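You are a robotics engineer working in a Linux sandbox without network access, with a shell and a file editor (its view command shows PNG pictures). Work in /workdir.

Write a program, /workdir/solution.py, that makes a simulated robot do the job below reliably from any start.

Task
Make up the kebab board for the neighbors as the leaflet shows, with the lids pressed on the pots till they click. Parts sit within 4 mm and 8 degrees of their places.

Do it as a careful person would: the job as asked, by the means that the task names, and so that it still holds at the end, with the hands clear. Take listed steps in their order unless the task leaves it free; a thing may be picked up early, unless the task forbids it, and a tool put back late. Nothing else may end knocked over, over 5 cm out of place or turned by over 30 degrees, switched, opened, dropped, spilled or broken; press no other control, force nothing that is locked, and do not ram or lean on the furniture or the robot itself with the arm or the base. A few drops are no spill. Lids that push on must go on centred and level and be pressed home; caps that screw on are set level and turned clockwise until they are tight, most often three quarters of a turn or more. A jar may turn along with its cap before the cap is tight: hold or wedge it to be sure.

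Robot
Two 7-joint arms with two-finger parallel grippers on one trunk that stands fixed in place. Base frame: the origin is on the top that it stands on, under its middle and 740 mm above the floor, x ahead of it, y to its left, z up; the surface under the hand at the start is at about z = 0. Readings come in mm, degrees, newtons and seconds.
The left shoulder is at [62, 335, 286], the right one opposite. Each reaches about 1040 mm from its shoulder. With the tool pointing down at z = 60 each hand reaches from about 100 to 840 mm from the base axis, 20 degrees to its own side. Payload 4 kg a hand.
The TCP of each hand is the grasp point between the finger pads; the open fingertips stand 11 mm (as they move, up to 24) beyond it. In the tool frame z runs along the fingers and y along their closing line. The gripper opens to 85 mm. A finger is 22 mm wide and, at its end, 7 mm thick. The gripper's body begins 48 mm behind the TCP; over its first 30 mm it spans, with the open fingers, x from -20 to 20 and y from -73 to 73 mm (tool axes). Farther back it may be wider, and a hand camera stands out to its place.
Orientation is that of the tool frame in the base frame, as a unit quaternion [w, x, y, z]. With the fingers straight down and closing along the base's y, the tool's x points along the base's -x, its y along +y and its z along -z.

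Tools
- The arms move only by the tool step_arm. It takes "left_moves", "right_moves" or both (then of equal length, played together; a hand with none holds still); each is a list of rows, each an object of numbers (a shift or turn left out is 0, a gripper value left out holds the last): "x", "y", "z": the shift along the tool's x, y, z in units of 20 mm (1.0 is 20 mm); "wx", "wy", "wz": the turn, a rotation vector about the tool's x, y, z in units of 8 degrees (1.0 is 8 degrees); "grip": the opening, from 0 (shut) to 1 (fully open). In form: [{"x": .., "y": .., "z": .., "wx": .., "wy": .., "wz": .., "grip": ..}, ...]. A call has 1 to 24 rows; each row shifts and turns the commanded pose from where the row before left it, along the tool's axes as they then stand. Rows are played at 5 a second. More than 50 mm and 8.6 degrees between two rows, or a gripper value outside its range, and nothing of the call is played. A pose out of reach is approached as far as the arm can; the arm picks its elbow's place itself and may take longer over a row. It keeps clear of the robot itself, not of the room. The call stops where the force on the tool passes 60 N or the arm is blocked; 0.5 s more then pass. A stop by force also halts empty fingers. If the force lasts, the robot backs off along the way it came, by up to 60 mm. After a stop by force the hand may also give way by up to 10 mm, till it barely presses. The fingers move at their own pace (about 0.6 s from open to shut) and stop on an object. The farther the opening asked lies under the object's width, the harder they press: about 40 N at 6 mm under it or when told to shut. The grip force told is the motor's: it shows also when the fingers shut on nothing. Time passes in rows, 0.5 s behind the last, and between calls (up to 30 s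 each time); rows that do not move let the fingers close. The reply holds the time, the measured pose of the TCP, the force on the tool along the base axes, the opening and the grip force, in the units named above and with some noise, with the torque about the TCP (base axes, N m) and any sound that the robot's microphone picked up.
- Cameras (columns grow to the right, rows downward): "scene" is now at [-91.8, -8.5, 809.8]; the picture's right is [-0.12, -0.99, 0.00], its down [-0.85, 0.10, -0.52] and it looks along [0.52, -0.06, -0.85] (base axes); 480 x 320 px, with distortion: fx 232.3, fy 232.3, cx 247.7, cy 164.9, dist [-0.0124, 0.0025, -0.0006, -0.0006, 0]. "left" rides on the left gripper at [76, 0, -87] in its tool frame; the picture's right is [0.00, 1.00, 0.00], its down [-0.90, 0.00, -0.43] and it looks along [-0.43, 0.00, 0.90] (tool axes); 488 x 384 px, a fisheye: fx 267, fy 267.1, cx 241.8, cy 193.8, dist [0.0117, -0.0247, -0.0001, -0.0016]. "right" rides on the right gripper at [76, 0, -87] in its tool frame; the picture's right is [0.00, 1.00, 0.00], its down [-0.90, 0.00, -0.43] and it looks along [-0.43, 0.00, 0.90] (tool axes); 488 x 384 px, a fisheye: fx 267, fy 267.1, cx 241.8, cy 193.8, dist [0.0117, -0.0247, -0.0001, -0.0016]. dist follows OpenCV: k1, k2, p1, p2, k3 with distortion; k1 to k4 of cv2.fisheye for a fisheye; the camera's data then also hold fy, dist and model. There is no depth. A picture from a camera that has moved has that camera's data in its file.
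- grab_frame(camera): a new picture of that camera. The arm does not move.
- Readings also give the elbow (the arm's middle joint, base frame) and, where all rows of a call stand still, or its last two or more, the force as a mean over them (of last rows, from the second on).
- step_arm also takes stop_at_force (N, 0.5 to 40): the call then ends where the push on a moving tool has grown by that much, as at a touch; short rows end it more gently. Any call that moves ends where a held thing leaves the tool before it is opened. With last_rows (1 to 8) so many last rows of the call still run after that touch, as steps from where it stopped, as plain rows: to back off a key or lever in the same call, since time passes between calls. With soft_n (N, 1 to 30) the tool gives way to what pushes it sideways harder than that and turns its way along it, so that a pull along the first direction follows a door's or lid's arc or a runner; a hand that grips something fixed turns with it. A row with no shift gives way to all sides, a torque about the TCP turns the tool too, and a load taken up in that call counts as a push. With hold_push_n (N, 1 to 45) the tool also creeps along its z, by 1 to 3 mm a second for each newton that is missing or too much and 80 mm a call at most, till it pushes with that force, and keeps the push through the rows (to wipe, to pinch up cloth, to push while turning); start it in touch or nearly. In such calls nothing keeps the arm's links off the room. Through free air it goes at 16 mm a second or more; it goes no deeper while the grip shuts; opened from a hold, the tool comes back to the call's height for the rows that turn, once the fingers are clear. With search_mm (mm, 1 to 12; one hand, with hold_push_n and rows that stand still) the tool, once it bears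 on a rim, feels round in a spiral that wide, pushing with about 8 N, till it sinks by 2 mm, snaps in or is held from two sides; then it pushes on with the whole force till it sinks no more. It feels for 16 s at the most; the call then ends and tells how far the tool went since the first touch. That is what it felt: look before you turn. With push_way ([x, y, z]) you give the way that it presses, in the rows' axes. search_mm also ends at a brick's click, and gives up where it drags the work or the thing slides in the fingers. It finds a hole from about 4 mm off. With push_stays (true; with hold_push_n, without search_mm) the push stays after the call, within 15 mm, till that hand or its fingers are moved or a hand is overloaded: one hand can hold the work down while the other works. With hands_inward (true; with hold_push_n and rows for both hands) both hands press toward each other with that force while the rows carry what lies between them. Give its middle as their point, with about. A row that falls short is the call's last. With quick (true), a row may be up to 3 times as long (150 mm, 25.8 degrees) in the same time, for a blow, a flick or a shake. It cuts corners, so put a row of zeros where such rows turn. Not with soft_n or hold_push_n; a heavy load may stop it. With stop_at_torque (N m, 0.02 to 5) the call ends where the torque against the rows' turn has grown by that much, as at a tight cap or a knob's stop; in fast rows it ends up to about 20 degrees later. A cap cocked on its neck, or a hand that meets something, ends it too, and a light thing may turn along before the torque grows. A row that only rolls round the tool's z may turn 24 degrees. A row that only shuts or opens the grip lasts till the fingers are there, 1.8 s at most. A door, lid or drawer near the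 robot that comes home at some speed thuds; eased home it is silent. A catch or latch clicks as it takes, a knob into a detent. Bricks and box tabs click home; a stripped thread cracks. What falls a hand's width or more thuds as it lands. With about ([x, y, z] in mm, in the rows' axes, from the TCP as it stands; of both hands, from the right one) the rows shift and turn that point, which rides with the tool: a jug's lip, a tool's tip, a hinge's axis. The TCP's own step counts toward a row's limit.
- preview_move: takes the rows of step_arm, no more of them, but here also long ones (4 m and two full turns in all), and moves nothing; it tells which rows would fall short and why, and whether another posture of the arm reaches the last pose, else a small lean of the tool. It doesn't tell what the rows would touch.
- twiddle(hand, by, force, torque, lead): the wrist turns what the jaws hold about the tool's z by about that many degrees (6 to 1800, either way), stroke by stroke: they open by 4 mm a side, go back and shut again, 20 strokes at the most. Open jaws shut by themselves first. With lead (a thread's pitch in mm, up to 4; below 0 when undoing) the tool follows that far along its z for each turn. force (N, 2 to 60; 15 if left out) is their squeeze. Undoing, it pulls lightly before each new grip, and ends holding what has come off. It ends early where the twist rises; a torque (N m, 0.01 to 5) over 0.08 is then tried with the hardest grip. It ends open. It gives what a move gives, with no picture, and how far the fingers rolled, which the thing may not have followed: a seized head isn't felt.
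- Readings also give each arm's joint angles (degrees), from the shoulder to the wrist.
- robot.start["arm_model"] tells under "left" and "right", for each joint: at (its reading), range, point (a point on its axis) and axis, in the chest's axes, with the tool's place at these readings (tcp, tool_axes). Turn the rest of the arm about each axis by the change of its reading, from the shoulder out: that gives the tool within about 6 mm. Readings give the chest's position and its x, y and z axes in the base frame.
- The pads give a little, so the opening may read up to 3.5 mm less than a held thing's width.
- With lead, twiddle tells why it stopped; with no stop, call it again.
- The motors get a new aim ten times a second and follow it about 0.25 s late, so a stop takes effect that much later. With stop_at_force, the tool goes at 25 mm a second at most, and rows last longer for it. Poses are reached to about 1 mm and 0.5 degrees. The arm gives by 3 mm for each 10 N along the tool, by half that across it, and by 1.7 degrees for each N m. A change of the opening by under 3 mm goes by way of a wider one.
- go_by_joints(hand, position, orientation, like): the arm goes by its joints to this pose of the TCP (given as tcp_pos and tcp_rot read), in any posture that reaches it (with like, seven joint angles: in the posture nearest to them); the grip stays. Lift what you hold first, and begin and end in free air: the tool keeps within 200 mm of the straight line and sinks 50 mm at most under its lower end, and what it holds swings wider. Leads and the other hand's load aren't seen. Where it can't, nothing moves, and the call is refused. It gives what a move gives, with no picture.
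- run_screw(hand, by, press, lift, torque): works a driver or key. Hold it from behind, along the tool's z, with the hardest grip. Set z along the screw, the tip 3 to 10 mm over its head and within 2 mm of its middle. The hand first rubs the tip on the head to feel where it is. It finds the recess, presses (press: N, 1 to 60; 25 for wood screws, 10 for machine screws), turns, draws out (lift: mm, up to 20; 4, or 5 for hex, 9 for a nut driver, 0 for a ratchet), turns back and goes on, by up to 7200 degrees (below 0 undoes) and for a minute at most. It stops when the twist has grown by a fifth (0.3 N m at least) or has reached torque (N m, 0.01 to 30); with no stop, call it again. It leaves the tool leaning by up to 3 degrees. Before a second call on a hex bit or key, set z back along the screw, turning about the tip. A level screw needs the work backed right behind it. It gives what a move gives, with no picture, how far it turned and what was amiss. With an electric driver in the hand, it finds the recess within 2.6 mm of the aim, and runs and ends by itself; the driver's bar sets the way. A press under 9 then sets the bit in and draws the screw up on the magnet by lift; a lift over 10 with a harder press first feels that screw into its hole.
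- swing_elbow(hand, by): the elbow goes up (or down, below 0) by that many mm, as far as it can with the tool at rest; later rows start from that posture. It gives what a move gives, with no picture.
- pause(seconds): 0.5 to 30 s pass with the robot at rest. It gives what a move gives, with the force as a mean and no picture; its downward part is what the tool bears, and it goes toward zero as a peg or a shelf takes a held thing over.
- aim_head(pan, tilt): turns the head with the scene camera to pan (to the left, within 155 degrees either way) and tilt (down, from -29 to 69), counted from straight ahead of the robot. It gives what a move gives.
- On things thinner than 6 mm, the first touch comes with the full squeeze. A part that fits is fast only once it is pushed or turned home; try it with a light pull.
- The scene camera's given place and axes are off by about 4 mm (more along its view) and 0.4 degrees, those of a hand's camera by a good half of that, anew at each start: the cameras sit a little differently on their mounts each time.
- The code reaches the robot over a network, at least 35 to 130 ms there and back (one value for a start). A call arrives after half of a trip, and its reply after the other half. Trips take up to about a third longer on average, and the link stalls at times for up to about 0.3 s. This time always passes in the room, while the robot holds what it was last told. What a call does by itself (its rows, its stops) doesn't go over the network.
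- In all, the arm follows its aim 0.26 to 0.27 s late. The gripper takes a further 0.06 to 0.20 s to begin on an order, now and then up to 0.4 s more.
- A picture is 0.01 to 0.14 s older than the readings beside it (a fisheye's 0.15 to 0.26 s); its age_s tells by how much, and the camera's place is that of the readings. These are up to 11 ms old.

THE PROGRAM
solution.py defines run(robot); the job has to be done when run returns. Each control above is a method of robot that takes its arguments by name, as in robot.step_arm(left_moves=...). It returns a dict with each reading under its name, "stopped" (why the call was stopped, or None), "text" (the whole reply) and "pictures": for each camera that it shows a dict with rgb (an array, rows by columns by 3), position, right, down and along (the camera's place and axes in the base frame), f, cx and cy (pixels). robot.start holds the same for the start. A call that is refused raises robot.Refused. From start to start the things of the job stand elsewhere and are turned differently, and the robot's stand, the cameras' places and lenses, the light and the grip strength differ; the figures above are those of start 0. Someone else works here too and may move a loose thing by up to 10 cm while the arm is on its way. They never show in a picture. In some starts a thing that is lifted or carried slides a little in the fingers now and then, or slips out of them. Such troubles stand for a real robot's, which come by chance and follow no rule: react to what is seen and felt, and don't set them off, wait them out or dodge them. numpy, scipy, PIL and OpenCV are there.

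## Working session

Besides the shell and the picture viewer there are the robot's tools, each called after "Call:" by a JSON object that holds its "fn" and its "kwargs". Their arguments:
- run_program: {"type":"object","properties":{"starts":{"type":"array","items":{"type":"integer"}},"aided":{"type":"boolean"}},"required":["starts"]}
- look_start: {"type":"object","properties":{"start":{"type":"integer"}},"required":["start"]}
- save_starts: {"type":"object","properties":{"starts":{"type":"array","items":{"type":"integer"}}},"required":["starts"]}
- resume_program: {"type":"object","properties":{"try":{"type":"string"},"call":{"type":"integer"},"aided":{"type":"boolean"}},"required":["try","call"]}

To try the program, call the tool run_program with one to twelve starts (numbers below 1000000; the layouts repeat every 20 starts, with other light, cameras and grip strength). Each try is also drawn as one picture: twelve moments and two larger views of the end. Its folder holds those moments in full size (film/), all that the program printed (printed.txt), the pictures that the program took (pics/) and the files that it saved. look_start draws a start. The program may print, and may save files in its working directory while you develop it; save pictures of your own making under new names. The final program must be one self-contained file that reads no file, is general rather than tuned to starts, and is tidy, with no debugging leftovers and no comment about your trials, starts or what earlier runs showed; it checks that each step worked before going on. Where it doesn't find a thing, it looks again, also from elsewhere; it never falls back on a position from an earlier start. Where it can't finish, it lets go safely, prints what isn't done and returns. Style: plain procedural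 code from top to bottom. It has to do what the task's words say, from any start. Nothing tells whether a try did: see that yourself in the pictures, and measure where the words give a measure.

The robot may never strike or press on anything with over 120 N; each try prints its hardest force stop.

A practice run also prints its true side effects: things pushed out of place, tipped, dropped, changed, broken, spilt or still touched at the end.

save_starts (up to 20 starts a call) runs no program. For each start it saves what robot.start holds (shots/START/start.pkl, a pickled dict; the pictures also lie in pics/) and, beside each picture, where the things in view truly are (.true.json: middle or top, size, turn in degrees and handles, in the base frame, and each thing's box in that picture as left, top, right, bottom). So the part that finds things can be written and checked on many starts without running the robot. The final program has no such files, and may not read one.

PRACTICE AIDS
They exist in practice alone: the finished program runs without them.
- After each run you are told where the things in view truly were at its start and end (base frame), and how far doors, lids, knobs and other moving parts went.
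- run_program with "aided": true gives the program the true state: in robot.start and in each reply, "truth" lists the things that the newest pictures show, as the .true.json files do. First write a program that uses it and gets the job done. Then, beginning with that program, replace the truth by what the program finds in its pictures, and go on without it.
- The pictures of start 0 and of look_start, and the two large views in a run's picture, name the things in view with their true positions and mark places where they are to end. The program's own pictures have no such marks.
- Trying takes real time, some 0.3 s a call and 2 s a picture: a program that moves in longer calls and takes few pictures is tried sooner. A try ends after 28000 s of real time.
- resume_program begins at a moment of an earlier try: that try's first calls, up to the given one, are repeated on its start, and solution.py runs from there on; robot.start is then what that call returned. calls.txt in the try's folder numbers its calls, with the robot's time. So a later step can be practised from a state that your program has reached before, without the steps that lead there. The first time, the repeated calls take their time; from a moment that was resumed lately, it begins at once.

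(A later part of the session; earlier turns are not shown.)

```bash
cd /workdir && ls . src dev runs | head -120 && wc -l src/*.py dev/*.py && cat src/a_geometry.py
```

```text
.:
__pycache__
dev
out
pics
runs
shots
solution.py
src
start0

dev:
aided.py
base.py
build.sh
calib0.py
cam.py
col.py
collect.py
e1.py
e2.py
e3.py
f1.py
g1.py
ik.py
j.py
k1.py
lib.py
log.py
p1.py
rec.py
s1.py
s2.py
sheet.py
show.py
stat.py
t1.py
t2.py
t3.py
t4.py
t5.py
t6.py
t7.py
v1.py

runs:
002_start1
003_start0
004_start0
005_start0
006_start0
007_start0
007_start1
008_start10
008_start2
008_start3
008_start4
008_start5
008_start6
008_start7
008_start8
008_start9
009_start11
009_start12
009_start13
009_start14
009_start15
009_start16
009_start17
009_start18
009_start19
010_start0
010_start1
010_start2
011_start0
012_start0
012_start1
012_start2
013_start1
013_start10
013_start2
013_start3
013_start4
013_start5
013_start6
013_start7
013_start8
013_start9

src:
a_geometry.py
b_fit.py
c_find.py
d_motion.py
e_job.py
  266 src/a_geometry.py
  115 src/b_fit.py
  153 src/c_find.py
  240 src/d_motion.py
  319 src/e_job.py
   11 dev/aided.py
   56 dev/base.py
   51 dev/calib0.py
   39 dev/cam.py
   39 dev/col.py
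   22 dev/collect.py
    8 dev/e1.py
   33 dev/e2.py
   29 dev/e3.py
   26 dev/f1.py
   19 dev/g1.py
   14 dev/ik.py
    8 dev/j.py
    8 dev/k1.py
   27 dev/lib.py
   28 dev/log.py
   23 dev/p1.py
   50 dev/rec.py
    5 dev/s1.py
   13 dev/s2.py
   20 dev/sheet.py
   12 dev/show.py
   34 dev/stat.py
   18 dev/t1.py
   28 dev/t2.py
   82 dev/t3.py
   32 dev/t4.py
   20 dev/t5.py
   31 dev/t6.py
   23 dev/t7.py
   12 dev/v1.py
 1914 total
"""Makes up the kebab board: rests, kebabs, pots, lids and pitas, in the leaflet's order.

Lengths are in mm and angles in degrees. A pose is a 4 x 4 matrix in the base frame.
"""
import cv2
import numpy as np
from numpy.linalg import inv, norm
from scipy import ndimage
from scipy.spatial import ConvexHull
from scipy.spatial.transform import Rotation


# ---------------------------------------------------------------- geometry

def pose(position=(0, 0, 0), turn=(0, 0, 0)):
    result = np.eye(4)
    result[:3, :3] = cv2.Rodrigues(np.radians(np.array(turn, float)))[0]
    result[:3, 3] = position
    return result


def level(position, yaw=0):
    return pose(position, (0, 0, yaw))


def put(frame, points):
    return np.asarray(points, float) @ frame[:3, :3].T + frame[:3, 3]


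def raised(frame, height):
    return pose((0, 0, height)) @ frame


def turn_of(frame):
    return Rotation.from_matrix(frame[..., :3, :3]).as_rotvec(degrees=True)


def apart(a, b):
    return norm(a[:3, 3] - b[:3, 3])


def angle(a, b):
    return np.degrees(np.arccos(np.clip(a @ b, -1, 1)))


def unit(vectors):
    return vectors / (norm(vectors, axis=-1, keepdims=True) + 1e-9)


def rectangle(length, width, x=0, y=0):
    return np.array([(-1, -1), (1, -1), (1, 1), (-1, 1)]) * (length / 2, width / 2) + (x, y)


def circle(radius, x=0, y=0, count=36):
    around = np.arange(count) * 2 * np.pi / count
    return radius * np.c_[np.cos(around), np.sin(around)] + (x, y)


def prism(polygon, low, high):
    return np.array([(x, y, z) for z in (low, high) for x, y in polygon])


def planes_of(corners):
    """The faces of the corners' convex hull, as rows of outward normal and offset."""
    return np.unique(ConvexHull(corners).equations.round(5), axis=0)


def distance(points, planes):
    return (points @ planes[:, :3].T + planes[:, 3]).max(-1)


def hidden(eye, points, solids, margin=1.5):
    """Tells which points lie behind one of the solids as seen from the eye."""
    result = np.zeros(points.shape[:-1], bool)
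    for planes in solids:
        rate = (points - eye) @ planes[:, :3].T + 1e-9
        cross = (margin - planes[:, 3] - planes[:, :3] @ eye) / rate
        enter = np.where(rate < 0, cross, 0).max(-1)
        result |= enter < np.where(rate > 0, cross, 1).min(-1)
    return result


def border(polygon, z, face, step):
    """Samples of a flat face's edge: point, tangent and the normals of the two faces that meet."""
    rows = []
    for a, b in zip(polygon, np.roll(polygon, -1, 0)):
        count = max(1, round(norm(b - a) / step))
        x, y = unit(b - a)
        for share in (np.arange(count) + 0.5) / count:
            rows.append([(*(a + share * (b - a)), z), (x, y, 0), (y, -x, 0), (0, 0, face)])
    return np.array(rows)


def slab_edges(polygon, thickness, step):
    """Edge samples of a slab that stands in the x-z plane."""
    rows = [*border(polygon, thickness / 2, 1, step), *border(polygon, -thickness / 2, -1, step)]
    sides = unit(np.roll(polygon, -1, 0) - polygon) @ [(0, -1), (1, 0)]
    for corner, before, after in zip(polygon, np.roll(sides, 1, 0), sides):
        if angle(before, after) > 25:
            for z in np.linspace(-0.3, 0.3, 4) * thickness:
                rows.append([(*corner, z), (0, 0, 1), (*before, 0), (*after, 0)])
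    return put(ON_EDGE, rows)


# ---------------------------------------------------------------- the kit

ON_EDGE = pose(turn=(90, 0, 0))
NOTCHES = [(x + side * 8.7, 23 if side else 14) for x in (75, 25, -25, -75) for side in (1, 0, -1)]
REST = np.array([(-96, -23), (96, -23), (96, 23), *NOTCHES, (-96, 23)], float)
ARC = circle(75, 0, -37.5, 72)[12:25]
PITA = np.array([(0, -37.5), *ARC])
BOARD_HOLES = [rectangle(194.3, 9.6, -92, v) for v in (-75, 75)]
BOARD_HOLES += [circle(24.7, 60, v, 24) for v in (-72, 0, 72)]
BOARD_HOLES += [rectangle(26.7, 11.9, 152.2, v) for v in (-72, 0, 72)]
LEAFLET_SLOPE = pose(turn=(0, -60, 0))

POT = dict(
    hulls=[np.r_[prism(circle(26.5, count=12), 15, 21), prism(circle(22, count=12), -21, 0)]],
    edges=np.r_[border(circle(26.4), 21, 1, 5), border(circle(23.6)[::-1], 21, 1, 5)],
    spins=range(0, 360, 15), width=52.2, opening=70, tip=0.5, depth=9, height=21)
KINDS = {
    'rest': dict(
        hulls=[prism(rectangle(192, 8), -23, 23)], edges=slab_edges(REST, 8, 7),
        seated_edges=slab_edges(np.maximum(REST, (-96, -11)), 8, 7),
        spins=(0, 180), width=8, opening=28, tip=-1, depth=12, height=31),
    'kebab': dict(
        hulls=[prism(circle(14.5, count=8), -56, 56)[:, ::-1], prism(rectangle(200, 4), -2, 2)],
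        spins=(0,), width=29, opening=42, tip=-10.5, depth=9, height=16),
    'rice': POT, 'tzatziki': POT, 'harissa': POT,
    'lid': dict(
        hulls=[prism(circle(29.4, count=12), -5, 5)],
        edges=np.r_[border(circle(29.5), 5, 1, 5), border(circle(23.9)[::-1], 5, 1, 5),
                    border(circle(29.5), -5, -1, 5)],
        spins=range(0, 360, 15), width=58.7, opening=75, tip=-2.2, depth=7, height=5),
    'pita': dict(
        hulls=[put(ON_EDGE, prism([PITA[0], *ARC[::3]], -4.5, 4.5))], edges=slab_edges(PITA, 9, 5),
        seated_edges=slab_edges(np.array([(-11, -19), (11, -19), *ARC]), 9, 5),
        spins=(0, 180), width=9, opening=30, tip=9, depth=18, height=47),
    'board': dict(
        hulls=[prism(rectangle(400, 220), 0, 28)],
        edges=np.concatenate([border(rectangle(400, 220), 28, 1, 12), border(rectangle(400, 220), 0, -1, 12)]
                             + [border(hole[::-1], 28, 1, 9) for hole in BOARD_HOLES])),
    'leaflet': dict(
        hulls=[np.array([(x, y, z) for y in (-210, 210) for x, z in ((0, 0), (153, 265), (240, 0))])],
        edges=put(LEAFLET_SLOPE, border(rectangle(306, 420, 153), 0, 1, 12))),
}

# The leaflet's steps, each with its place on the board. The skewers' points lie on the rice's side.
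STEPS = [('rest', level((-92, v, 39))) for v in (75, -75)]
STEPS += [('kebab', level((u, 0, 56), 90)) for u in (-17, -67, -117, -167)]
STEPS += [(kind, level((60, v, 40))) for kind, v in (('rice', -72), ('tzatziki', 0), ('harissa', 72))]
STEPS += [('lid', level((60, v, 59))) for v in (-72, 0, 72)]
STEPS += [('pita', level((152.2, v, 47))) for v in (72, 0, -72)]


def kebab_outline(eye):
    """Points and tangents of a kebab's outline as seen from an eye given in the kebab's frame."""
    rows = []
    for side in (-1, 1):
        rows += [(x, 0, side * 14.2, 1, 0) for x in range(-40, 41, 8)]
        rows += [(x, 0, side * 2, 1, 0) for x in (*range(-87, -60, 4), *range(63, 100, 4))]
        rows += [(x, 0, side * (x + 102) / 7, 1, side / 7) for x in (-97, -94, -91)]
        rows += [(side * 42, side * 14.5 * np.cos(a), 14.5 * np.sin(a), -side * np.sin(a), np.cos(a))
                 for a in np.radians([-70, -55, -40, -25, 25, 40, 55, 70])]
    rows += [(100, 0, y, 0, 1) for y in (-0.7, 0, 0.7)]
    x, forward, sideways, run, rise = np.array(rows).T[..., None]
    axis = np.array([1.0, 0, 0])
    sight = unit(x * axis - eye)
    across = unit(np.cross(axis, sight))
    along = np.cross(sight, across)
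    return x * axis + forward * along + sideways * across, run * along + rise * across


def outline(kind, eye, seated):
    """Points and tangents of the edges that face an eye given in the thing's frame."""
    if kind == 'kebab':
        return kebab_outline(eye)
    edges = KINDS[kind].get('seated_edges' if seated else 'edges', KINDS[kind]['edges'])
    facing = ((eye - edges[:, :1]) * edges[:, 2:]).sum(-1) > 0
    return edges[facing.any(1), 0], edges[facing.any(1), 1]


def solids_of(kind, place):
    return [planes_of(put(place, hull)) for hull in KINDS[kind]['hulls']]


# ---------------------------------------------------------------- the robot's shape

HANDS = ('left', 'right')
SHOULDER = {'left': np.array([60, 330, 286.0]), 'right': np.array([60, -330, 286.0])}
UPPER_ARM, FOREARM, WRIST, OPEN = 421, 314, 310, 85
MIRROR = {'left': np.array([1, 1, 1]), 'right': np.array([1, -1, 1])}
SWIVELS = np.arange(-30, 76, 15)
# For each joint: its lowest angle, the range in which it is at ease, and its highest angle.
JOINT_RANGES = np.array([(-170, -120, 120, 170), (-5, 22, 90, 120), (-170, -120, 120, 170), (22, 45, 130, 143),
                         (-170, -120, 120, 170), (0, 28, 98, 114), (-168, -135, 135, 168)], float)
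DOWN = pose(turn=(0, 180, 0))
CAMERA_MOUNT = pose((76, 0, -87), (0, -25.5, 0)) @ pose(turn=(0, 0, 90))


def tool_pose(position, yaw, lean=0):
    """A hand that points down and leans away from its camera's side; at yaw 0 that side faces the robot."""
    return level(position, yaw) @ pose(turn=(0, -lean, 0)) @ DOWN


def euler(turns):
    """The z, y and z angles of rotation matrices."""
    return np.degrees(np.stack([np.arctan2(turns[..., 1, 2], turns[..., 0, 2]), np.arccos(np.clip(turns[..., 2, 2], -1, 1)),
                                np.arctan2(turns[..., 2, 1], -turns[..., 2, 0])], -1))


def joints_of(hand, tools, swivels):
    """The joint angles for tool poses, with the elbow swung outward from its highest place by the swivel."""
    turns = tools[..., :3, :3] * MIRROR[hand] * MIRROR[hand][:, None]
    arm = (tools[..., :3, 3] - SHOULDER[hand]) * MIRROR[hand] - WRIST * turns[..., 2]
    span = np.clip(norm(arm, axis=-1, keepdims=True), 120, UPPER_ARM + FOREARM - 0.1)
    along, side, swivels = unit(arm), unit(np.cross((0, 0, 1), arm)), np.radians(swivels)[..., None]
    outward = np.cross(along, side) * np.cos(swivels) + side * np.sin(swivels)
    reach = (span ** 2 + UPPER_ARM ** 2 - FOREARM ** 2) / (2 * span)
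    elbow = along * reach + outward * np.sqrt(UPPER_ARM ** 2 - reach ** 2)
    hinge = np.cross(outward, along)
    upper, fore = (np.stack([np.cross(hinge, z), hinge, z], -1) for z in (unit(elbow), unit(along * span - elbow)))
    return np.concatenate([euler(upper) * (-1, 1, 1), euler(upper.swapaxes(-1, -2) @ fore)[..., 1:2],
                           euler(fore.swapaxes(-1, -2) @ turns * (-1, -1, 1))], -1)


def tools_of(hand, joints):
    """The tool poses at these joint angles."""
    turns, spots = np.eye(3), 0
    angles = joints.reshape(-1, 7) * (-1, 1, 1, 1, 1, 1, 1)
    for axes, first, length in (('ZY', 0, UPPER_ARM), ('ZY', 2, FOREARM), ('ZYZ', 4, WRIST)):
        turns = turns @ Rotation.from_euler(axes, angles[:, first:first + len(axes)], degrees=True).as_matrix()
        spots = spots + length * turns[:, :, 2]
    tools = np.tile(np.eye(4), (len(angles), 1, 1))
    tools[:, :3, :3] = turns * (-1, -1, 1) * MIRROR[hand] * MIRROR[hand][:, None]
    tools[:, :3, 3] = spots * MIRROR[hand] + SHOULDER[hand]
    return tools.reshape(*joints.shape[:-1], 4, 4)


def fingertip(gap):
    return np.interp(gap, (0, 30, 45, 60, 72, 85), (23.9, 23.6, 21.9, 19, 15.6, 10.9))


def gripper_solids(tool, gap):
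    tip, y = fingertip(gap), gap / 2
    finger = [(y, tip), (y + 7.5, tip), (y + 15, tip - 20), (y + 15, tip - 42), (y, tip - 42)]
    links = [(y + 1, tip - 41), (y + 13, tip - 40), (y + 30, tip - 47), (66, tip - 84), (66, -100), (7, -100), (7, -76)]
    blocks = [[(a * half, b * y, z) for a in (-1, 1) for y, z in shape]
              for b in (-1, 1) for half, shape in ((11, finger), (19, links))]
    blocks.append(prism(rectangle(76, 60), -100, -68))
    return [planes_of(put(tool, block)) for block in blocks]


def hand_balls(gap):
    """The hand, its camera and the wrist as balls (x, y, z, radius) in the tool frame."""
    tip, y = fingertip(gap), gap / 2
    balls = []
    for side in (-1, 1):
        balls += [(x, side * (y + 4), tip - 4, 4) for x in (-7, 0, 7)]
        balls += [(x, side * (y + out), tip - back, out) for x in (-5, 5) for out, back in ((6, 13), (8, 24), (8, 36))]
        balls += [(x, side * out, tip - back, 14) for x in (-6, 6) for out, back in ((y + 14, 54), (y / 2 + 35, 72), (52, 94))]
        balls += [(80, side * out, -97, 23) for out in (10, 32)]
    balls += [(0, 0, z, 42) for z in (-108, -140)] + [(45, 0, -130, 25)]
    balls += [(0, 0, z, 48) for z in range(-170, -WRIST - 1, -35)]
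    return np.array(balls, float)
```

```bash
cd /workdir && cat src/b_fit.py src/c_find.py
```

```text
# ---------------------------------------------------------------- measuring in pictures

def project(pic, points):
    """Pixels of points given in the camera's frame."""
    x, y, z = np.moveaxis(points, -1, 0)
    k = pic['dist']
    if pic['model'] == 'fisheye':
        radius = np.hypot(x, y) + 1e-9
        off = np.minimum(np.arctan2(radius, z), 1.5)
        scale = off * np.polyval([*k[3::-1], 1], off ** 2) / radius
        u, v = x * scale, y * scale
    else:
        x, y = x / np.maximum(z, 1), y / np.maximum(z, 1)
        r2 = np.minimum(x * x + y * y, 4)
        scale = np.polyval([k[4], k[1], k[0], 1], r2)
        u = x * scale + 2 * k[2] * x * y + k[3] * (r2 + 2 * x * x)
        v = y * scale + 2 * k[3] * x * y + k[2] * (r2 + 2 * y * y)
    return np.stack([pic['cx'] + pic['f'] * u, pic['cy'] + pic['fy'] * v], -1)


def in_frame(pic, pixels):
    height, width = pic['rgb'].shape[:2]
    inside = (np.abs(pixels - (width / 2, height / 2)) < (width / 2 - 4, height / 2 - 4)).all(-1)
    return inside & (norm(pixels - (pic['cx'], pic['cy']), axis=-1) < 272)


def sample(image, pixels):
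    return cv2.remap(image, pixels.astype(np.float32), None, cv2.INTER_LINEAR, borderMode=cv2.BORDER_REPLICATE)


def edge_strength(pic, pixels, normals, offsets):
    """How sharply the colour changes across each edge sample, at each offset in pixels."""
    line = pixels[:, None] + offsets[:, None] * normals[:, None]
    along = normals[:, None, ::-1] * (1, -1)
    colours = sum(sample(pic['smooth'], line + shift * along) for shift in (-1.5, 0, 1.5)) / 3
    slope = ndimage.gaussian_filter1d(colours, 0.6 / PIXEL_STEP, 1, order=1, mode='nearest') / PIXEL_STEP
    base = ndimage.gaussian_filter1d(colours, 6 / PIXEL_STEP, 1, mode='nearest') + 20
    change = slope / base
    light = change.mean(-1, keepdims=True)
    return np.sqrt(light[..., 0] ** 2 + 3 * ((change - light) ** 2).sum(-1))


def edge_samples(kind, place, pic, pivot, mount, seated, blockers):
    """The visible edge samples: pixels, normals, and how twists of the thing and the camera shift them."""
    eye = pic['eye'] @ mount
    points, tangents = outline(kind, (inv(place) @ eye)[:3, 3], seated)
    to_camera = inv(eye)
    pixels = project(pic, put(to_camera @ place, points))
    seen = in_frame(pic, pixels) & ~hidden(eye[:3, 3], put(place, points), pic['blockers'] + blockers)
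    points, pixels = points[seen], pixels[seen]
    along = project(pic, put(to_camera @ place, points + 0.2 * tangents[seen])) - pixels
    normals = unit(along[:, ::-1] * (1, -1))
    moved = [to_camera @ pivot @ nudge @ inv(pivot) @ place for nudge in NUDGES]
    moved += [inv(nudge) @ to_camera @ place for nudge in NUDGES]
    shifts = project(pic, np.array([put(frame, points) for frame in moved])) - pixels
    return pixels, normals, (shifts * normals).sum(-1).T * 10, seen.mean()


def best_twist(strength, offsets, shifts):
    """Searches, coarse to fine, for the twist (in standard deviations) that lays most samples on edges."""
    random = np.random.default_rng(0)
    count, size = shifts.shape
    twists = np.r_[np.zeros((1, size)), random.normal(size=(1500, size))]
    for blur in (4, 2.5, 1.5, 1, 0.5):
        soft = ndimage.gaussian_filter1d(strength / (strength + 2 * WEAK_EDGE), blur / PIXEL_STEP / 2, 1)
        columns = np.clip((twists @ shifts.T - offsets[0]) / PIXEL_STEP + 0.5, 0, len(offsets) - 1).astype(int)
        score = soft[np.arange(count), columns].mean(1) - 0.004 * (twists ** 2).sum(1)
        best = twists[np.argsort(-score)[:20]]
        spread = np.linalg.cholesky(inv(3 * shifts.T @ shifts / count / blur ** 2 + 4 * np.eye(size)))
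        twists = np.r_[best, np.repeat(best, 30, 0) + random.normal(size=(600, size)) @ spread.T]
    return best[0]


def fit(kind, place, pics, sigma, pivot=None, seated=False, blockers=(), mount_sigma=(0,) * 6):
    """Lays a thing's edges on the pictures' edges.

    sigma tells how far the pose may be off, along and about the pivot's axes. Gives the pose, the
    share of visible edge samples that found an edge, the share that is visible, and the camera's correction.
    """
    pivot = place if pivot is None else pivot
    sigma = np.array([*sigma, *mount_sigma], float)
    free = sigma > 0
    twist = np.zeros(12)
    for reach in (None, 2.5, 2, 1.5, 0):
        found, mount = pivot @ pose(twist[:3], twist[3:6]) @ inv(pivot) @ place, pose(twist[6:9], twist[9:])
        views = [edge_samples(kind, found, pic, pivot, mount, seated, list(blockers)) for pic in pics]
        shifts = np.concatenate([view[2] for view in views])[:, free] * sigma[free]
        if len(shifts) < 12:
            return place, 0, 0, mount
        span = np.ceil(min(2.5 * norm(shifts, axis=1).max(), 60)) + 3 if reach is None else 8
        offsets = np.arange(-span, span + 0.01, PIXEL_STEP)
        strength = np.concatenate([edge_strength(pic, *view[:2], offsets)
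                                   for pic, view in zip(pics, views) if len(view[0])])
        if reach is None:
            twist[free] = best_twist(strength, offsets, shifts) * sigma[free]
            continue
        left, middle, right = strength[:, :-2], strength[:, 1:-1], strength[:, 2:]
        peaks = middle * ((middle > left) & (middle >= right))
        where = offsets[1:-1] + PIXEL_STEP / 2 * (left - right) / np.minimum(left - 2 * middle + right, -1e-6)
        worth = peaks / (peaks + WEAK_EDGE) * np.exp(-0.5 * (where / (reach or 1.2)) ** 2)
        if not reach:
            return found, worth.max(1).mean(), np.mean([view[3] for view in views]), mount
        miss = where[np.arange(len(where)), worth.argmax(1)]
        step = np.zeros(free.sum())
        for _ in range(5):
            weighted = shifts.T * worth.max(1) / (1 + ((miss - shifts @ step) / (0.4 * reach)) ** 2)
            step = np.linalg.solve(weighted @ shifts + np.eye(len(step)), weighted @ miss - twist[free] / sigma[free])
        twist[free] += step * sigma[free]


PIXEL_STEP = 0.5
WEAK_EDGE = 0.03
NUDGES = [pose(twist[:3], twist[3:]) for twist in 0.1 * np.eye(6)]


# ---------------------------------------------------------------- finding things in pictures

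def grid(xs, ys, zs):
    return np.array([(x, y, z) for x in xs for y in ys for z in zs], float)


def ring(radius, z, count=16):
    return prism(circle(radius, count=count), z, z)[:count]


BOARD_COLOUR = np.log([1.34, 1.03, 0.725])
POT_TOP = np.r_[ring(7, 19, 4), ring(17, 19, 10)]
REST_RUN = (-90, -58, -42, -8, 8, 42, 58, 90)

# What each kind looks like: groups of points in its frame, each with the colour that is there (1) or not (0).
LOOKS = {
    'board': [('warm', 1, grid(range(-185, 186, 74), (-98, -40, 40, 98), [28])),
              ('warm', 0, np.r_[grid(range(-180, 181, 60), (-135, 135), [14]), grid((-225, 225), (-80, 0, 80), [14])])],
    'leaflet': [('paper', 1, put(LEAFLET_SLOPE, np.r_[grid([9], range(-200, 201, 50), [0]), grid((30, 60, 90), (-200, 200), [0])])),
                ('paper', 0, np.r_[grid([-10], range(-200, 201, 50), [0]), put(LEAFLET_SLOPE, grid((10, 25), (-224, 224), [0]))])],
    'rest': [('walnut', 1, grid(REST_RUN, [0], (20, -3))),
             ('walnut', 0, np.r_[grid(REST_RUN, (-12, 12), [23]), grid((-110, -103, 103, 110), [0], (12, 20))])],
    'kebab': [('meat', 1, grid(range(-48, 49, 16), (-7, 7), [3])),
              ('meat', 0, grid(range(-45, 46, 18), (-24, 24), [0])),
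              ('meat', 0, grid((-84, -72, 72, 84), (-9, 9), [0]))],
    'rice': [('yellow', 1, POT_TOP), ('yellow', 0, ring(29, 21)), ('white', 0, ring(45, 0))],
    'harissa': [('red', 1, POT_TOP), ('red', 0, ring(29, 21)), ('white', 0, ring(45, 0))],
    'tzatziki': [('white', 1, POT_TOP), ('green', 1, ring(26, 20)), ('white', 0, ring(36, 15))],
    'lid': [('white', 1, ring(26.7, 4)), ('white', 0, np.r_[ring(37, 3), ring(17, 5, 8)]), ('green', 0, ring(29, 3))],
    'pita': [('toast', 1, np.r_[grid((-28, -14, 0, 14, 28), [0], [27]), grid((-12, 0, 12), [0], [10]), [(0, 0, -8)]]),
             ('toast', 0, np.r_[grid((-24, -8, 8, 24), (-12, 12), [36]), grid((-46, 46), [0], (15, 27, 36))])],
}


def ramp(values, low, high):
    return np.clip((values - low) / (high - low), 0, 1)


def colour_maps(pic):
    """How much each pixel has of each colour, from 0 to 1."""
    balance = STATE['balance'].get(pic['camera'], 0)
    sharp = np.log(pic['smooth'] + 4) - np.float32(balance)
    soft = cv2.GaussianBlur(sharp, (0, 0), 0.7 if pic['camera'] == 'scene' else 1.3)
    red, yellow = soft[..., 0] - soft[..., 1], soft[..., 1] - soft[..., 2]
    light = cv2.GaussianBlur(sharp.mean(2), (0, 0), 0.5)
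    size = 15 if pic['camera'] == 'scene' else 61
    around = cv2.morphologyEx(light, cv2.MORPH_OPEN, np.ones((size, size), np.uint8))
    around = np.minimum(cv2.blur(around, (size, size)), np.median(light))
    brown = ramp(red, 0.08, 0.18) * ramp(red, 0.7, 0.55)
    pale = ramp(red, 0.25, 0.15) * ramp(yellow, 0.3, 0.18)
    return dict(
        warm=ramp(red + yellow, 0.2, 0.4), blue=ramp(red + yellow, -0.1, -0.22),
        paper=ramp(red + yellow, -0.16, -0.04) * ramp(red + yellow, 0.45, 0.3),
        walnut=brown * ramp(red - yellow, 0.04, 0.12), meat=brown * ramp(red - yellow, -0.08, 0.02),
        yellow=ramp(yellow, 0.5, 0.8), red=ramp(red, 0.45, 0.65), green=ramp(yellow - red, 0.04, 0.14) * ramp(red, 0.02, -0.04),
        toast=ramp(yellow - red, 0.1, 0.2) * ramp(red, 0, 0.06),
        white=pale * ramp(light - around, 0.2, 0.5) * ramp(red + yellow, -0.3, -0.2))


def colour_at(pic, colour, pixels):
    if 'maps' not in pic:
        pic['maps'] = colour_maps(pic)
    rows = [sample(pic['maps'][colour], pixels[first:first + 30000]) for first in range(0, len(pixels), 30000)]
    return np.concatenate(rows) * in_frame(pic, pixels)


def likeness(pic, kind, places, exact=False):
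    """How well the picture's colours suit a thing at each pose, from 0 to 1."""
    score, to_camera = 1, (inv(pic['eye']) @ places).astype(np.float32)
    for colour, there, points in LOOKS[kind]:
        if exact:
            eye, spots = pic['eye'][:3, 3], put(places[0], points)
            covers = pic['blockers'] + ([] if there else solids_of(kind, places[0]))
            free = ~hidden(eye, eye + (spots - eye) * (1 if there else 1.5), covers, 2)
            points = points[free] if free.sum() > 2 else points
        pixels = project(pic, points.astype(np.float32) @ to_camera[:, :3, :3].transpose(0, 2, 1) + to_camera[:, None, :3, 3])
        share = colour_at(pic, colour, pixels).mean(1)
        score = score * (share if there else 1 - share)
    return score


def candidates(pic, kind, attitude, yaws, pitch, count):
    """The poses of a thing in this attitude whose colours suit the picture best."""
    reach = 1000 if pic['camera'] == 'scene' else 1.2 * pic['eye'][2, 3]
    spots = np.mgrid[-reach:reach:pitch, -reach:reach:pitch, 0:1].reshape(3, -1).T
    spots = spots[norm(spots, axis=1) < reach] + pic['eye'][:3, 3] * (1, 1, 0)
    spots = spots[(spots[:, 0] > -60) & (spots[:, 0] < STATE['wall'])]
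    colour, _, points = LOOKS[kind][0]
    height = put(attitude, points)[:, 2].mean()
    probes = put(attitude, points[::4]) if len(yaws) == 1 else ring(12 if pitch > 8 else 2, height, 3)
    pixels = project(pic, put(inv(pic['eye']), spots[:, None] + probes))
    spots = spots[colour_at(pic, colour, pixels).mean(1) > 0.3]
    if not len(spots):
        return []
    scores = []
    for yaw in yaws:
        places = np.repeat([level((0, 0, 0), yaw) @ attitude], len(spots), 0)
        places[:, :3, 3] += spots
        scores.append(likeness(pic, kind, places))
    best, turns, found = np.max(scores, 0), np.argmax(scores, 0), []
    while len(found) < count and best.max() > 0.15:
        index = best.argmax()
        found.append(level(spots[index], yaws[turns[index]]) @ attitude)
        best[distance(spots + attitude[:3, 3], solids_of(kind, found[-1])[0]) < 3 * pitch] = 0
    return found


def best_fit(pic, kind, places, sigma, **options):
    return max((fit(kind, place, [pic], sigma, **options) for place in places), key=lambda result: result[1])


def find_board(pic):
    places = candidates(pic, 'board', np.eye(4), np.arange(0, 180, 5), 15, 1)
    places = [place @ level((0, 0, 0), yaw) for place in places for yaw in (0, 180)]
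    return best_fit(pic, 'board', places, (7, 7, 0, 0, 0, 2))[:2] if places else (None, 0)


def find_leaflets(pic):
    places = candidates(pic, 'leaflet', np.eye(4), np.arange(-20, 21, 4), 12, 3)
    fits = [fit('leaflet', place, [pic], (10, 10, 0, 0, 0, 3)) for place in places]
    fits = [result for result in fits if likeness(pic, 'leaflet', result[0][None])[0] > 0.4]
    least = min(0.66, max((result[1] for result in fits), default=0))
    return [place for place, edges, _, _ in fits if edges >= least]


def find_wall(pic):
    """How far ahead the table's top ends."""
    xs = np.arange(500, 1000, 4)
    points = grid(xs, range(-900, 901, 10), [0]).reshape(len(xs), -1, 3)
    blue = colour_at(pic, 'blue', project(pic, put(inv(pic['eye']), points))).mean(1)
    return xs[np.argmax(np.maximum(blue[:-4] - 3 * blue[4:], 0) * (xs[:-4] > 560)) + 2]


def balance_colours(pic):
    """Sets the camera's colour balance by the board's wood."""
    points = put(STATE['board'], grid(range(-180, 20, 10), range(-60, 61, 10), [28]))
    pixels = project(pic, put(inv(pic['eye']), points))
    pixels = pixels[in_frame(pic, pixels) & ~hidden(pic['eye'][:3, 3], points, pic['blockers'])]
    STATE['balance'][pic['camera']] = np.log(np.median(sample(pic['smooth'], pixels[None])[0], 0) + 4) - BOARD_COLOUR
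    pic.pop('maps', None)


def detect(pic, kind, count):
    """The things of a kind that the picture shows, each as score and pose."""
    spec, found = KINDS[kind], []
    yaws = [0] if len(spec['spins']) > 2 else np.arange(0, 180, 6)
    for place in candidates(pic, kind, pose((0, 0, spec['height'])), yaws, 4, count + 3):
        places = [place, place @ level((0, 0, 0), 180)] if kind == 'kebab' else [place]
        place, edges, seen, _ = best_fit(pic, kind, places, (4, 4, 1.5 * (kind == 'kebab'), 0, 0, 3 * (len(yaws) > 1)), seated=True)
        found.append((likeness(pic, kind, place[None], True)[0], edges, seen, place))
    return found
```

```bash
cd /workdir && cat src/d_motion.py
```

```text
# ---------------------------------------------------------------- talking to the robot

STATE = {}     # the robot, its last reading, the board's pose and each camera's colour balance
ARMS = {}      # for each hand: its commanded pose, its camera's correction and whether it is parked
THINGS = []    # the parts in the room: kind, pose, and the step that put them on the board
ROOM = []      # solids that stay where they are


def call(control, **arguments):
    reply = getattr(STATE['robot'], control)(**arguments)
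    STATE['reading'] = reply
    STATE['clicked'] |= 'snap' in reply['text']
    return reply


def tool_of(hand):
    w, x, y, z = STATE['reading'][hand + '_tcp_rot']
    return pose(STATE['reading'][hand + '_tcp_pos'], Rotation.from_quat([x, y, z, w]).as_rotvec(degrees=True))


def gap_of(hand):
    return STATE['reading'][hand + '_finger_gap']


def look(camera):
    """Takes a picture and adds the camera's pose and what blocks its view."""
    call('pause', seconds=0.5)
    pic = dict(STATE['robot'].grab_frame(camera=camera)['pictures'][camera], camera=camera, blockers=[])
    pic['smooth'] = pic['rgb'].astype(np.float32)
    if camera in HANDS:
        pic['eye'] = tool_of(camera) @ CAMERA_MOUNT @ ARMS[camera]['mount']
        pic['blockers'] = gripper_solids(tool_of(camera), gap_of(camera))
    else:
        pic['eye'] = np.r_[np.array([pic[key] for key in ('right', 'down', 'along', 'position')]).T, [(0, 0, 0, 1)]]
    return pic


def set_gap(hand, gap):
    call('step_arm', **{hand + '_moves': [{'grip': gap / OPEN}]})


def play(hand, poses, gap=None, **options):
    """Leads the hand through the poses. Tells whether it got to the end without a stop."""
    arm = ARMS[hand]
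    arm['parked'] = False
    for first in range(0, len(poses), 24):
        rows, chunk = [], poses[first:first + 24]
        for before, after in zip([arm['aim'], *chunk], chunk):
            step = inv(before) @ after
            rows.append(dict(zip(('x', 'y', 'z', 'wx', 'wy', 'wz'), np.r_[step[:3, 3] / 20, turn_of(step) / 8].tolist())))
        if gap is not None:
            rows[0]['grip'] = gap / OPEN
        stopped = call('step_arm', **{hand + '_moves': rows}, **options)['stopped']
        if stopped and "row's line" in stopped:
            way = unit(chunk[-1][:3, 3] - arm['aim'][:3, 3])
            arm['aim'] = pose(way * (way @ (tool_of(hand) - arm['aim'])[:3, 3])) @ arm['aim']
        else:
            arm['aim'] = tool_of(hand) if stopped else chunk[-1]
        if stopped:
            return False
    return True


def blend(a, b, share):
    result = a @ pose(turn=share * turn_of(inv(a) @ b))
    result[:3, 3] = a[:3, 3] + share * (b[:3, 3] - a[:3, 3])
    return result


def move(hand, goal, step=30, **options):
    """Moves in a straight line; step is the length of a row."""
    start = ARMS[hand]['aim']
    count = int(max(apart(start, goal) / step, norm(turn_of(inv(start) @ goal)) / 6)) + 1
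    return play(hand, [blend(start, goal, (i + 1) / count) for i in range(count)], **options)


def shift(hand, way, step=30, **options):
    return move(hand, pose(way) @ ARMS[hand]['aim'], step, **options)


def feel(hand, way, force, step=5):
    """Shifts the hand slowly and stops at a touch. Tells whether the way was free."""
    return shift(hand, way, step, stop_at_force=force)


def steer(hand, goal, share=1, **options):
    """Moves to a nearby goal and makes up for a share of what the hand is now off its commanded pose."""
    off = inv(tool_of(hand)) @ ARMS[hand]['aim']
    return move(hand, goal @ blend(np.eye(4), off, share), 12, **options)


# ---------------------------------------------------------------- planning motions

def obstacles(but=None):
    solids = ROOM + (solids_of('board', STATE['board']) if 'board' in STATE else [])
    for thing in THINGS:
        if thing is not but:
            solids = solids + solids_of(thing['kind'], thing['pose']) + stand_of(thing)
    return solids


def stand_of(thing):
    """The piece of the holder or rack that a waiting rest or pita stands in."""
    size = {'rest': (212, 30, 20), 'pita': (100, 50, 28)}.get(thing['kind'])
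    if not size or thing['step'] is not None or thing['pose'][2, 2] < 0.9:
        return []
    return [planes_of(put(raised(thing['pose'], -thing['pose'][2, 3]), prism(rectangle(*size[:2]), 0, size[2])))]


def clearances(tools, balls, solids):
    """For each tool pose, the balls' least distance from each solid."""
    planes = np.concatenate(solids).astype(np.float32)
    centres = (balls[:, :3] @ tools[..., :3, :3].swapaxes(-1, -2) + tools[..., None, :3, 3]).astype(np.float32)
    firsts = np.cumsum([0] + [len(solid) for solid in solids[:-1]])
    return (np.maximum.reduceat(centres @ planes[:, :3].T + planes[:, 3], firsts, -1) - balls[:, 3:]).min(-2)


def strain(joints):
    """How near the joints are to their limits: 0 at ease, 100 at a limit."""
    low, easy_low, easy_high, high = JOINT_RANGES.T
    excess = np.maximum((easy_low - joints) / (easy_low - low), (joints - easy_high) / (high - easy_high))
    return 100 * (np.maximum(excess, 0) ** 3).sum(-1)


def posture(hand):
    return np.array(STATE['reading'][hand + '_joint angles'])


def trouble(hand, tools, gap, solids, backs=(0,)):
    """For each tool pose, the cost of working there and along the fingers from there, and the best swivel."""
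    tools, balls = np.array(tools)[:, None] @ [pose((0, 0, -back)) for back in backs], hand_balls(gap)
    fingers, body = (clearances(tools, balls[chosen], solids) for chosen in (balls[:, 3] < 10, balls[:, 3] > 10))
    crowding = (np.maximum(4 - fingers, 0) ** 2 / 4 + np.maximum(15 - body, 0) ** 2 / 3
                + 30 * np.maximum(-np.minimum(fingers + 1, body), 0)).sum(-1)
    joints = joints_of(hand, tools[:, :, None], SWIVELS)
    cost = strain(joints).max(1) + (SWIVELS - 25) ** 2 / 400 + np.abs(joints[:, 0] - posture(hand)).max(-1) / 20
    return crowding.max(1) + cost.min(1), SWIVELS[cost.argmin(1)]


def legs_trouble(hand, postures, balls, solids):
    """What going by the joints through these postures costs in nearness, tilt and strain; and the least room."""
    joints = np.linspace(postures[:-1], postures[1:], 14, axis=1)
    tools = tools_of(hand, joints)
    room = clearances(tools, balls, solids).min(-1)
    tilt = np.degrees(np.arccos(np.minimum(-tools[..., 2, 2], 1)))
    spots = tools[..., :3, 3]
    bulge = norm(spots - np.linspace(spots[:, 0], spots[:, -1], 14, axis=1), axis=-1)
    sag = spots[:, [0, -1], 2].min(1)[:, None] - spots[..., 2]
    excess = np.array([min(35, room[0, 0] - 4, room[-1, -1] - 4) - room, tilt - max(tilt[0, 0], tilt[-1, -1]) - 10,
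                       bulge - 140, sag - 30, (strain(joints) - strain(joints[[0, -1], [0, -1]]).max() - 60) / 10])
    return (np.maximum(excess, 0) ** 2).sum(), room.min() - min(0, room[0, 0], room[-1, -1])


def route(hand, goal, swivel, balls, seed):
    """The stops on a clear way to the goal, each as tool pose and joint angles."""
    start, end, solids = posture(hand), joints_of(hand, goal, swivel), obstacles()
    random, options = np.random.default_rng(seed), []
    for count in range(min(seed, 2), 4):
        shares = np.linspace(0, 1, count + 2)[1:-1, None]
        middles = tools_of(hand, start + shares * (end - start))
        for middle, along in zip(middles, unit((1 - shares) * tool_of(hand)[:3, 2] + shares * goal[:3, 2])):
            middle[:3, :3] = Rotation.align_vectors([along], [middle[:3, 2]])[0].as_matrix() @ middle[:3, :3]
        best, least = np.zeros((count, 4)), np.inf
        for attempt in range(1 + 70 * count):
            offsets = best + (attempt > 0) * random.normal(size=4) * (50, 50, 40, 12) * random.random((count, 1)) ** 2
            tools = middles.copy()
            tools[:, :3, 3] += offsets[:, :3]
            postures = np.array([start, *joints_of(hand, tools, swivel + offsets[:, 3]), end])
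            cost, room = legs_trouble(hand, postures, balls, solids)
            if cost < least:
                best, least = offsets, cost
                options.append((cost + 20 * count, room, list(zip([*tools, goal], postures[1:]))))
            if cost < 15:
                return options[-1][2]
    _, room, stops = min(options, key=lambda option: option[0])
    return stops if room > -2 else []


def fly(hand, goal, load=np.zeros((0, 4)), ahead=0):
    """Goes through free air, in a posture that also suits the next stretch ahead. Gives up where a load is lost."""
    for seed in range(4):
        gap = gap_of(hand)
        swivel = trouble(hand, [goal], gap, ROOM[:1], (0, -ahead))[1][0]
        for tool, joints in route(hand, goal, swivel, np.r_[hand_balls(gap), load], seed):
            x, y, z, w = Rotation.from_matrix(tool[:3, :3]).as_quat().tolist()
            try:
                stopped = call('go_by_joints', hand=hand, position=tool[:3, 3].tolist(), orientation=[w, x, y, z],
                               like=joints.tolist())['stopped']
            except STATE['robot'].Refused:
                break
            ARMS[hand].update(aim=tool_of(hand) if stopped else tool, parked=False)
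            if len(load) and gap_of(hand) < gap - 4 or tool is goal and not stopped:
                return
            if stopped:
                break
    raise RuntimeError('the %s hand found no clear way' % hand)


def travel(hand, goal, **options):
    """Flies to the goal with the other hand out of the way."""
    for other in HANDS:
        if other != hand:
            park(other)
    fly(hand, goal, **options)


def easiest(hands, tools):
    """The hand and the pose, among the given ones, that are easiest to get to."""
    options = []
    for hand in hands:
        cost = trouble(hand, tools, OPEN, obstacles())[0] + 40 * (1 - np.array(tools)[:, 2, 2] ** 2)
        options.append((cost.min() + 10 * ARMS[hand]['parked'], hand, tools[cost.argmin()]))
    return min(options, key=lambda option: option[0])[1:]


def park(hand):
    if not ARMS[hand]['parked']:
        fly(*easiest([hand], [tool_pose(SHOULDER[hand] * (1, 2, 1) + (220, 0, 50), yaw) for yaw in range(0, 360, 30)]))
        ARMS[hand]['parked'] = True


def view(target, height, hands=HANDS, yaws=range(0, 360, 30), leans=(-15, 0, 15, 30)):
    """Brings a hand camera over the target and takes a picture."""
    hand, tool = easiest(hands, [tool_pose(target, yaw, lean) @ pose((-30, 0, -height)) for yaw in yaws for lean in leans])
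    travel(hand, tool)
    return look(hand)


def begin(robot):
    STATE.clear()
    STATE.update(robot=robot, reading=robot.start, clicked=False, balance={}, wall=800)
    ARMS.update({hand: dict(aim=tool_of(hand), mount=np.eye(4), parked=False) for hand in HANDS})
    THINGS.clear()
    ROOM[:] = [np.array([(0, 0, 1.0, 0)]), planes_of(prism(circle(50, count=12), 0, 60)),
               planes_of(prism(rectangle(146, 52), 58, 118)), planes_of(prism(circle(30, count=8), 0, 900))]
    for x, y, _ in SHOULDER.values():
        ROOM.append(planes_of(prism(circle(52, x, y, 12), 0, 230)))
        ROOM.append(planes_of(prism(circle(85, x, y, 12), 225, 350)))
```

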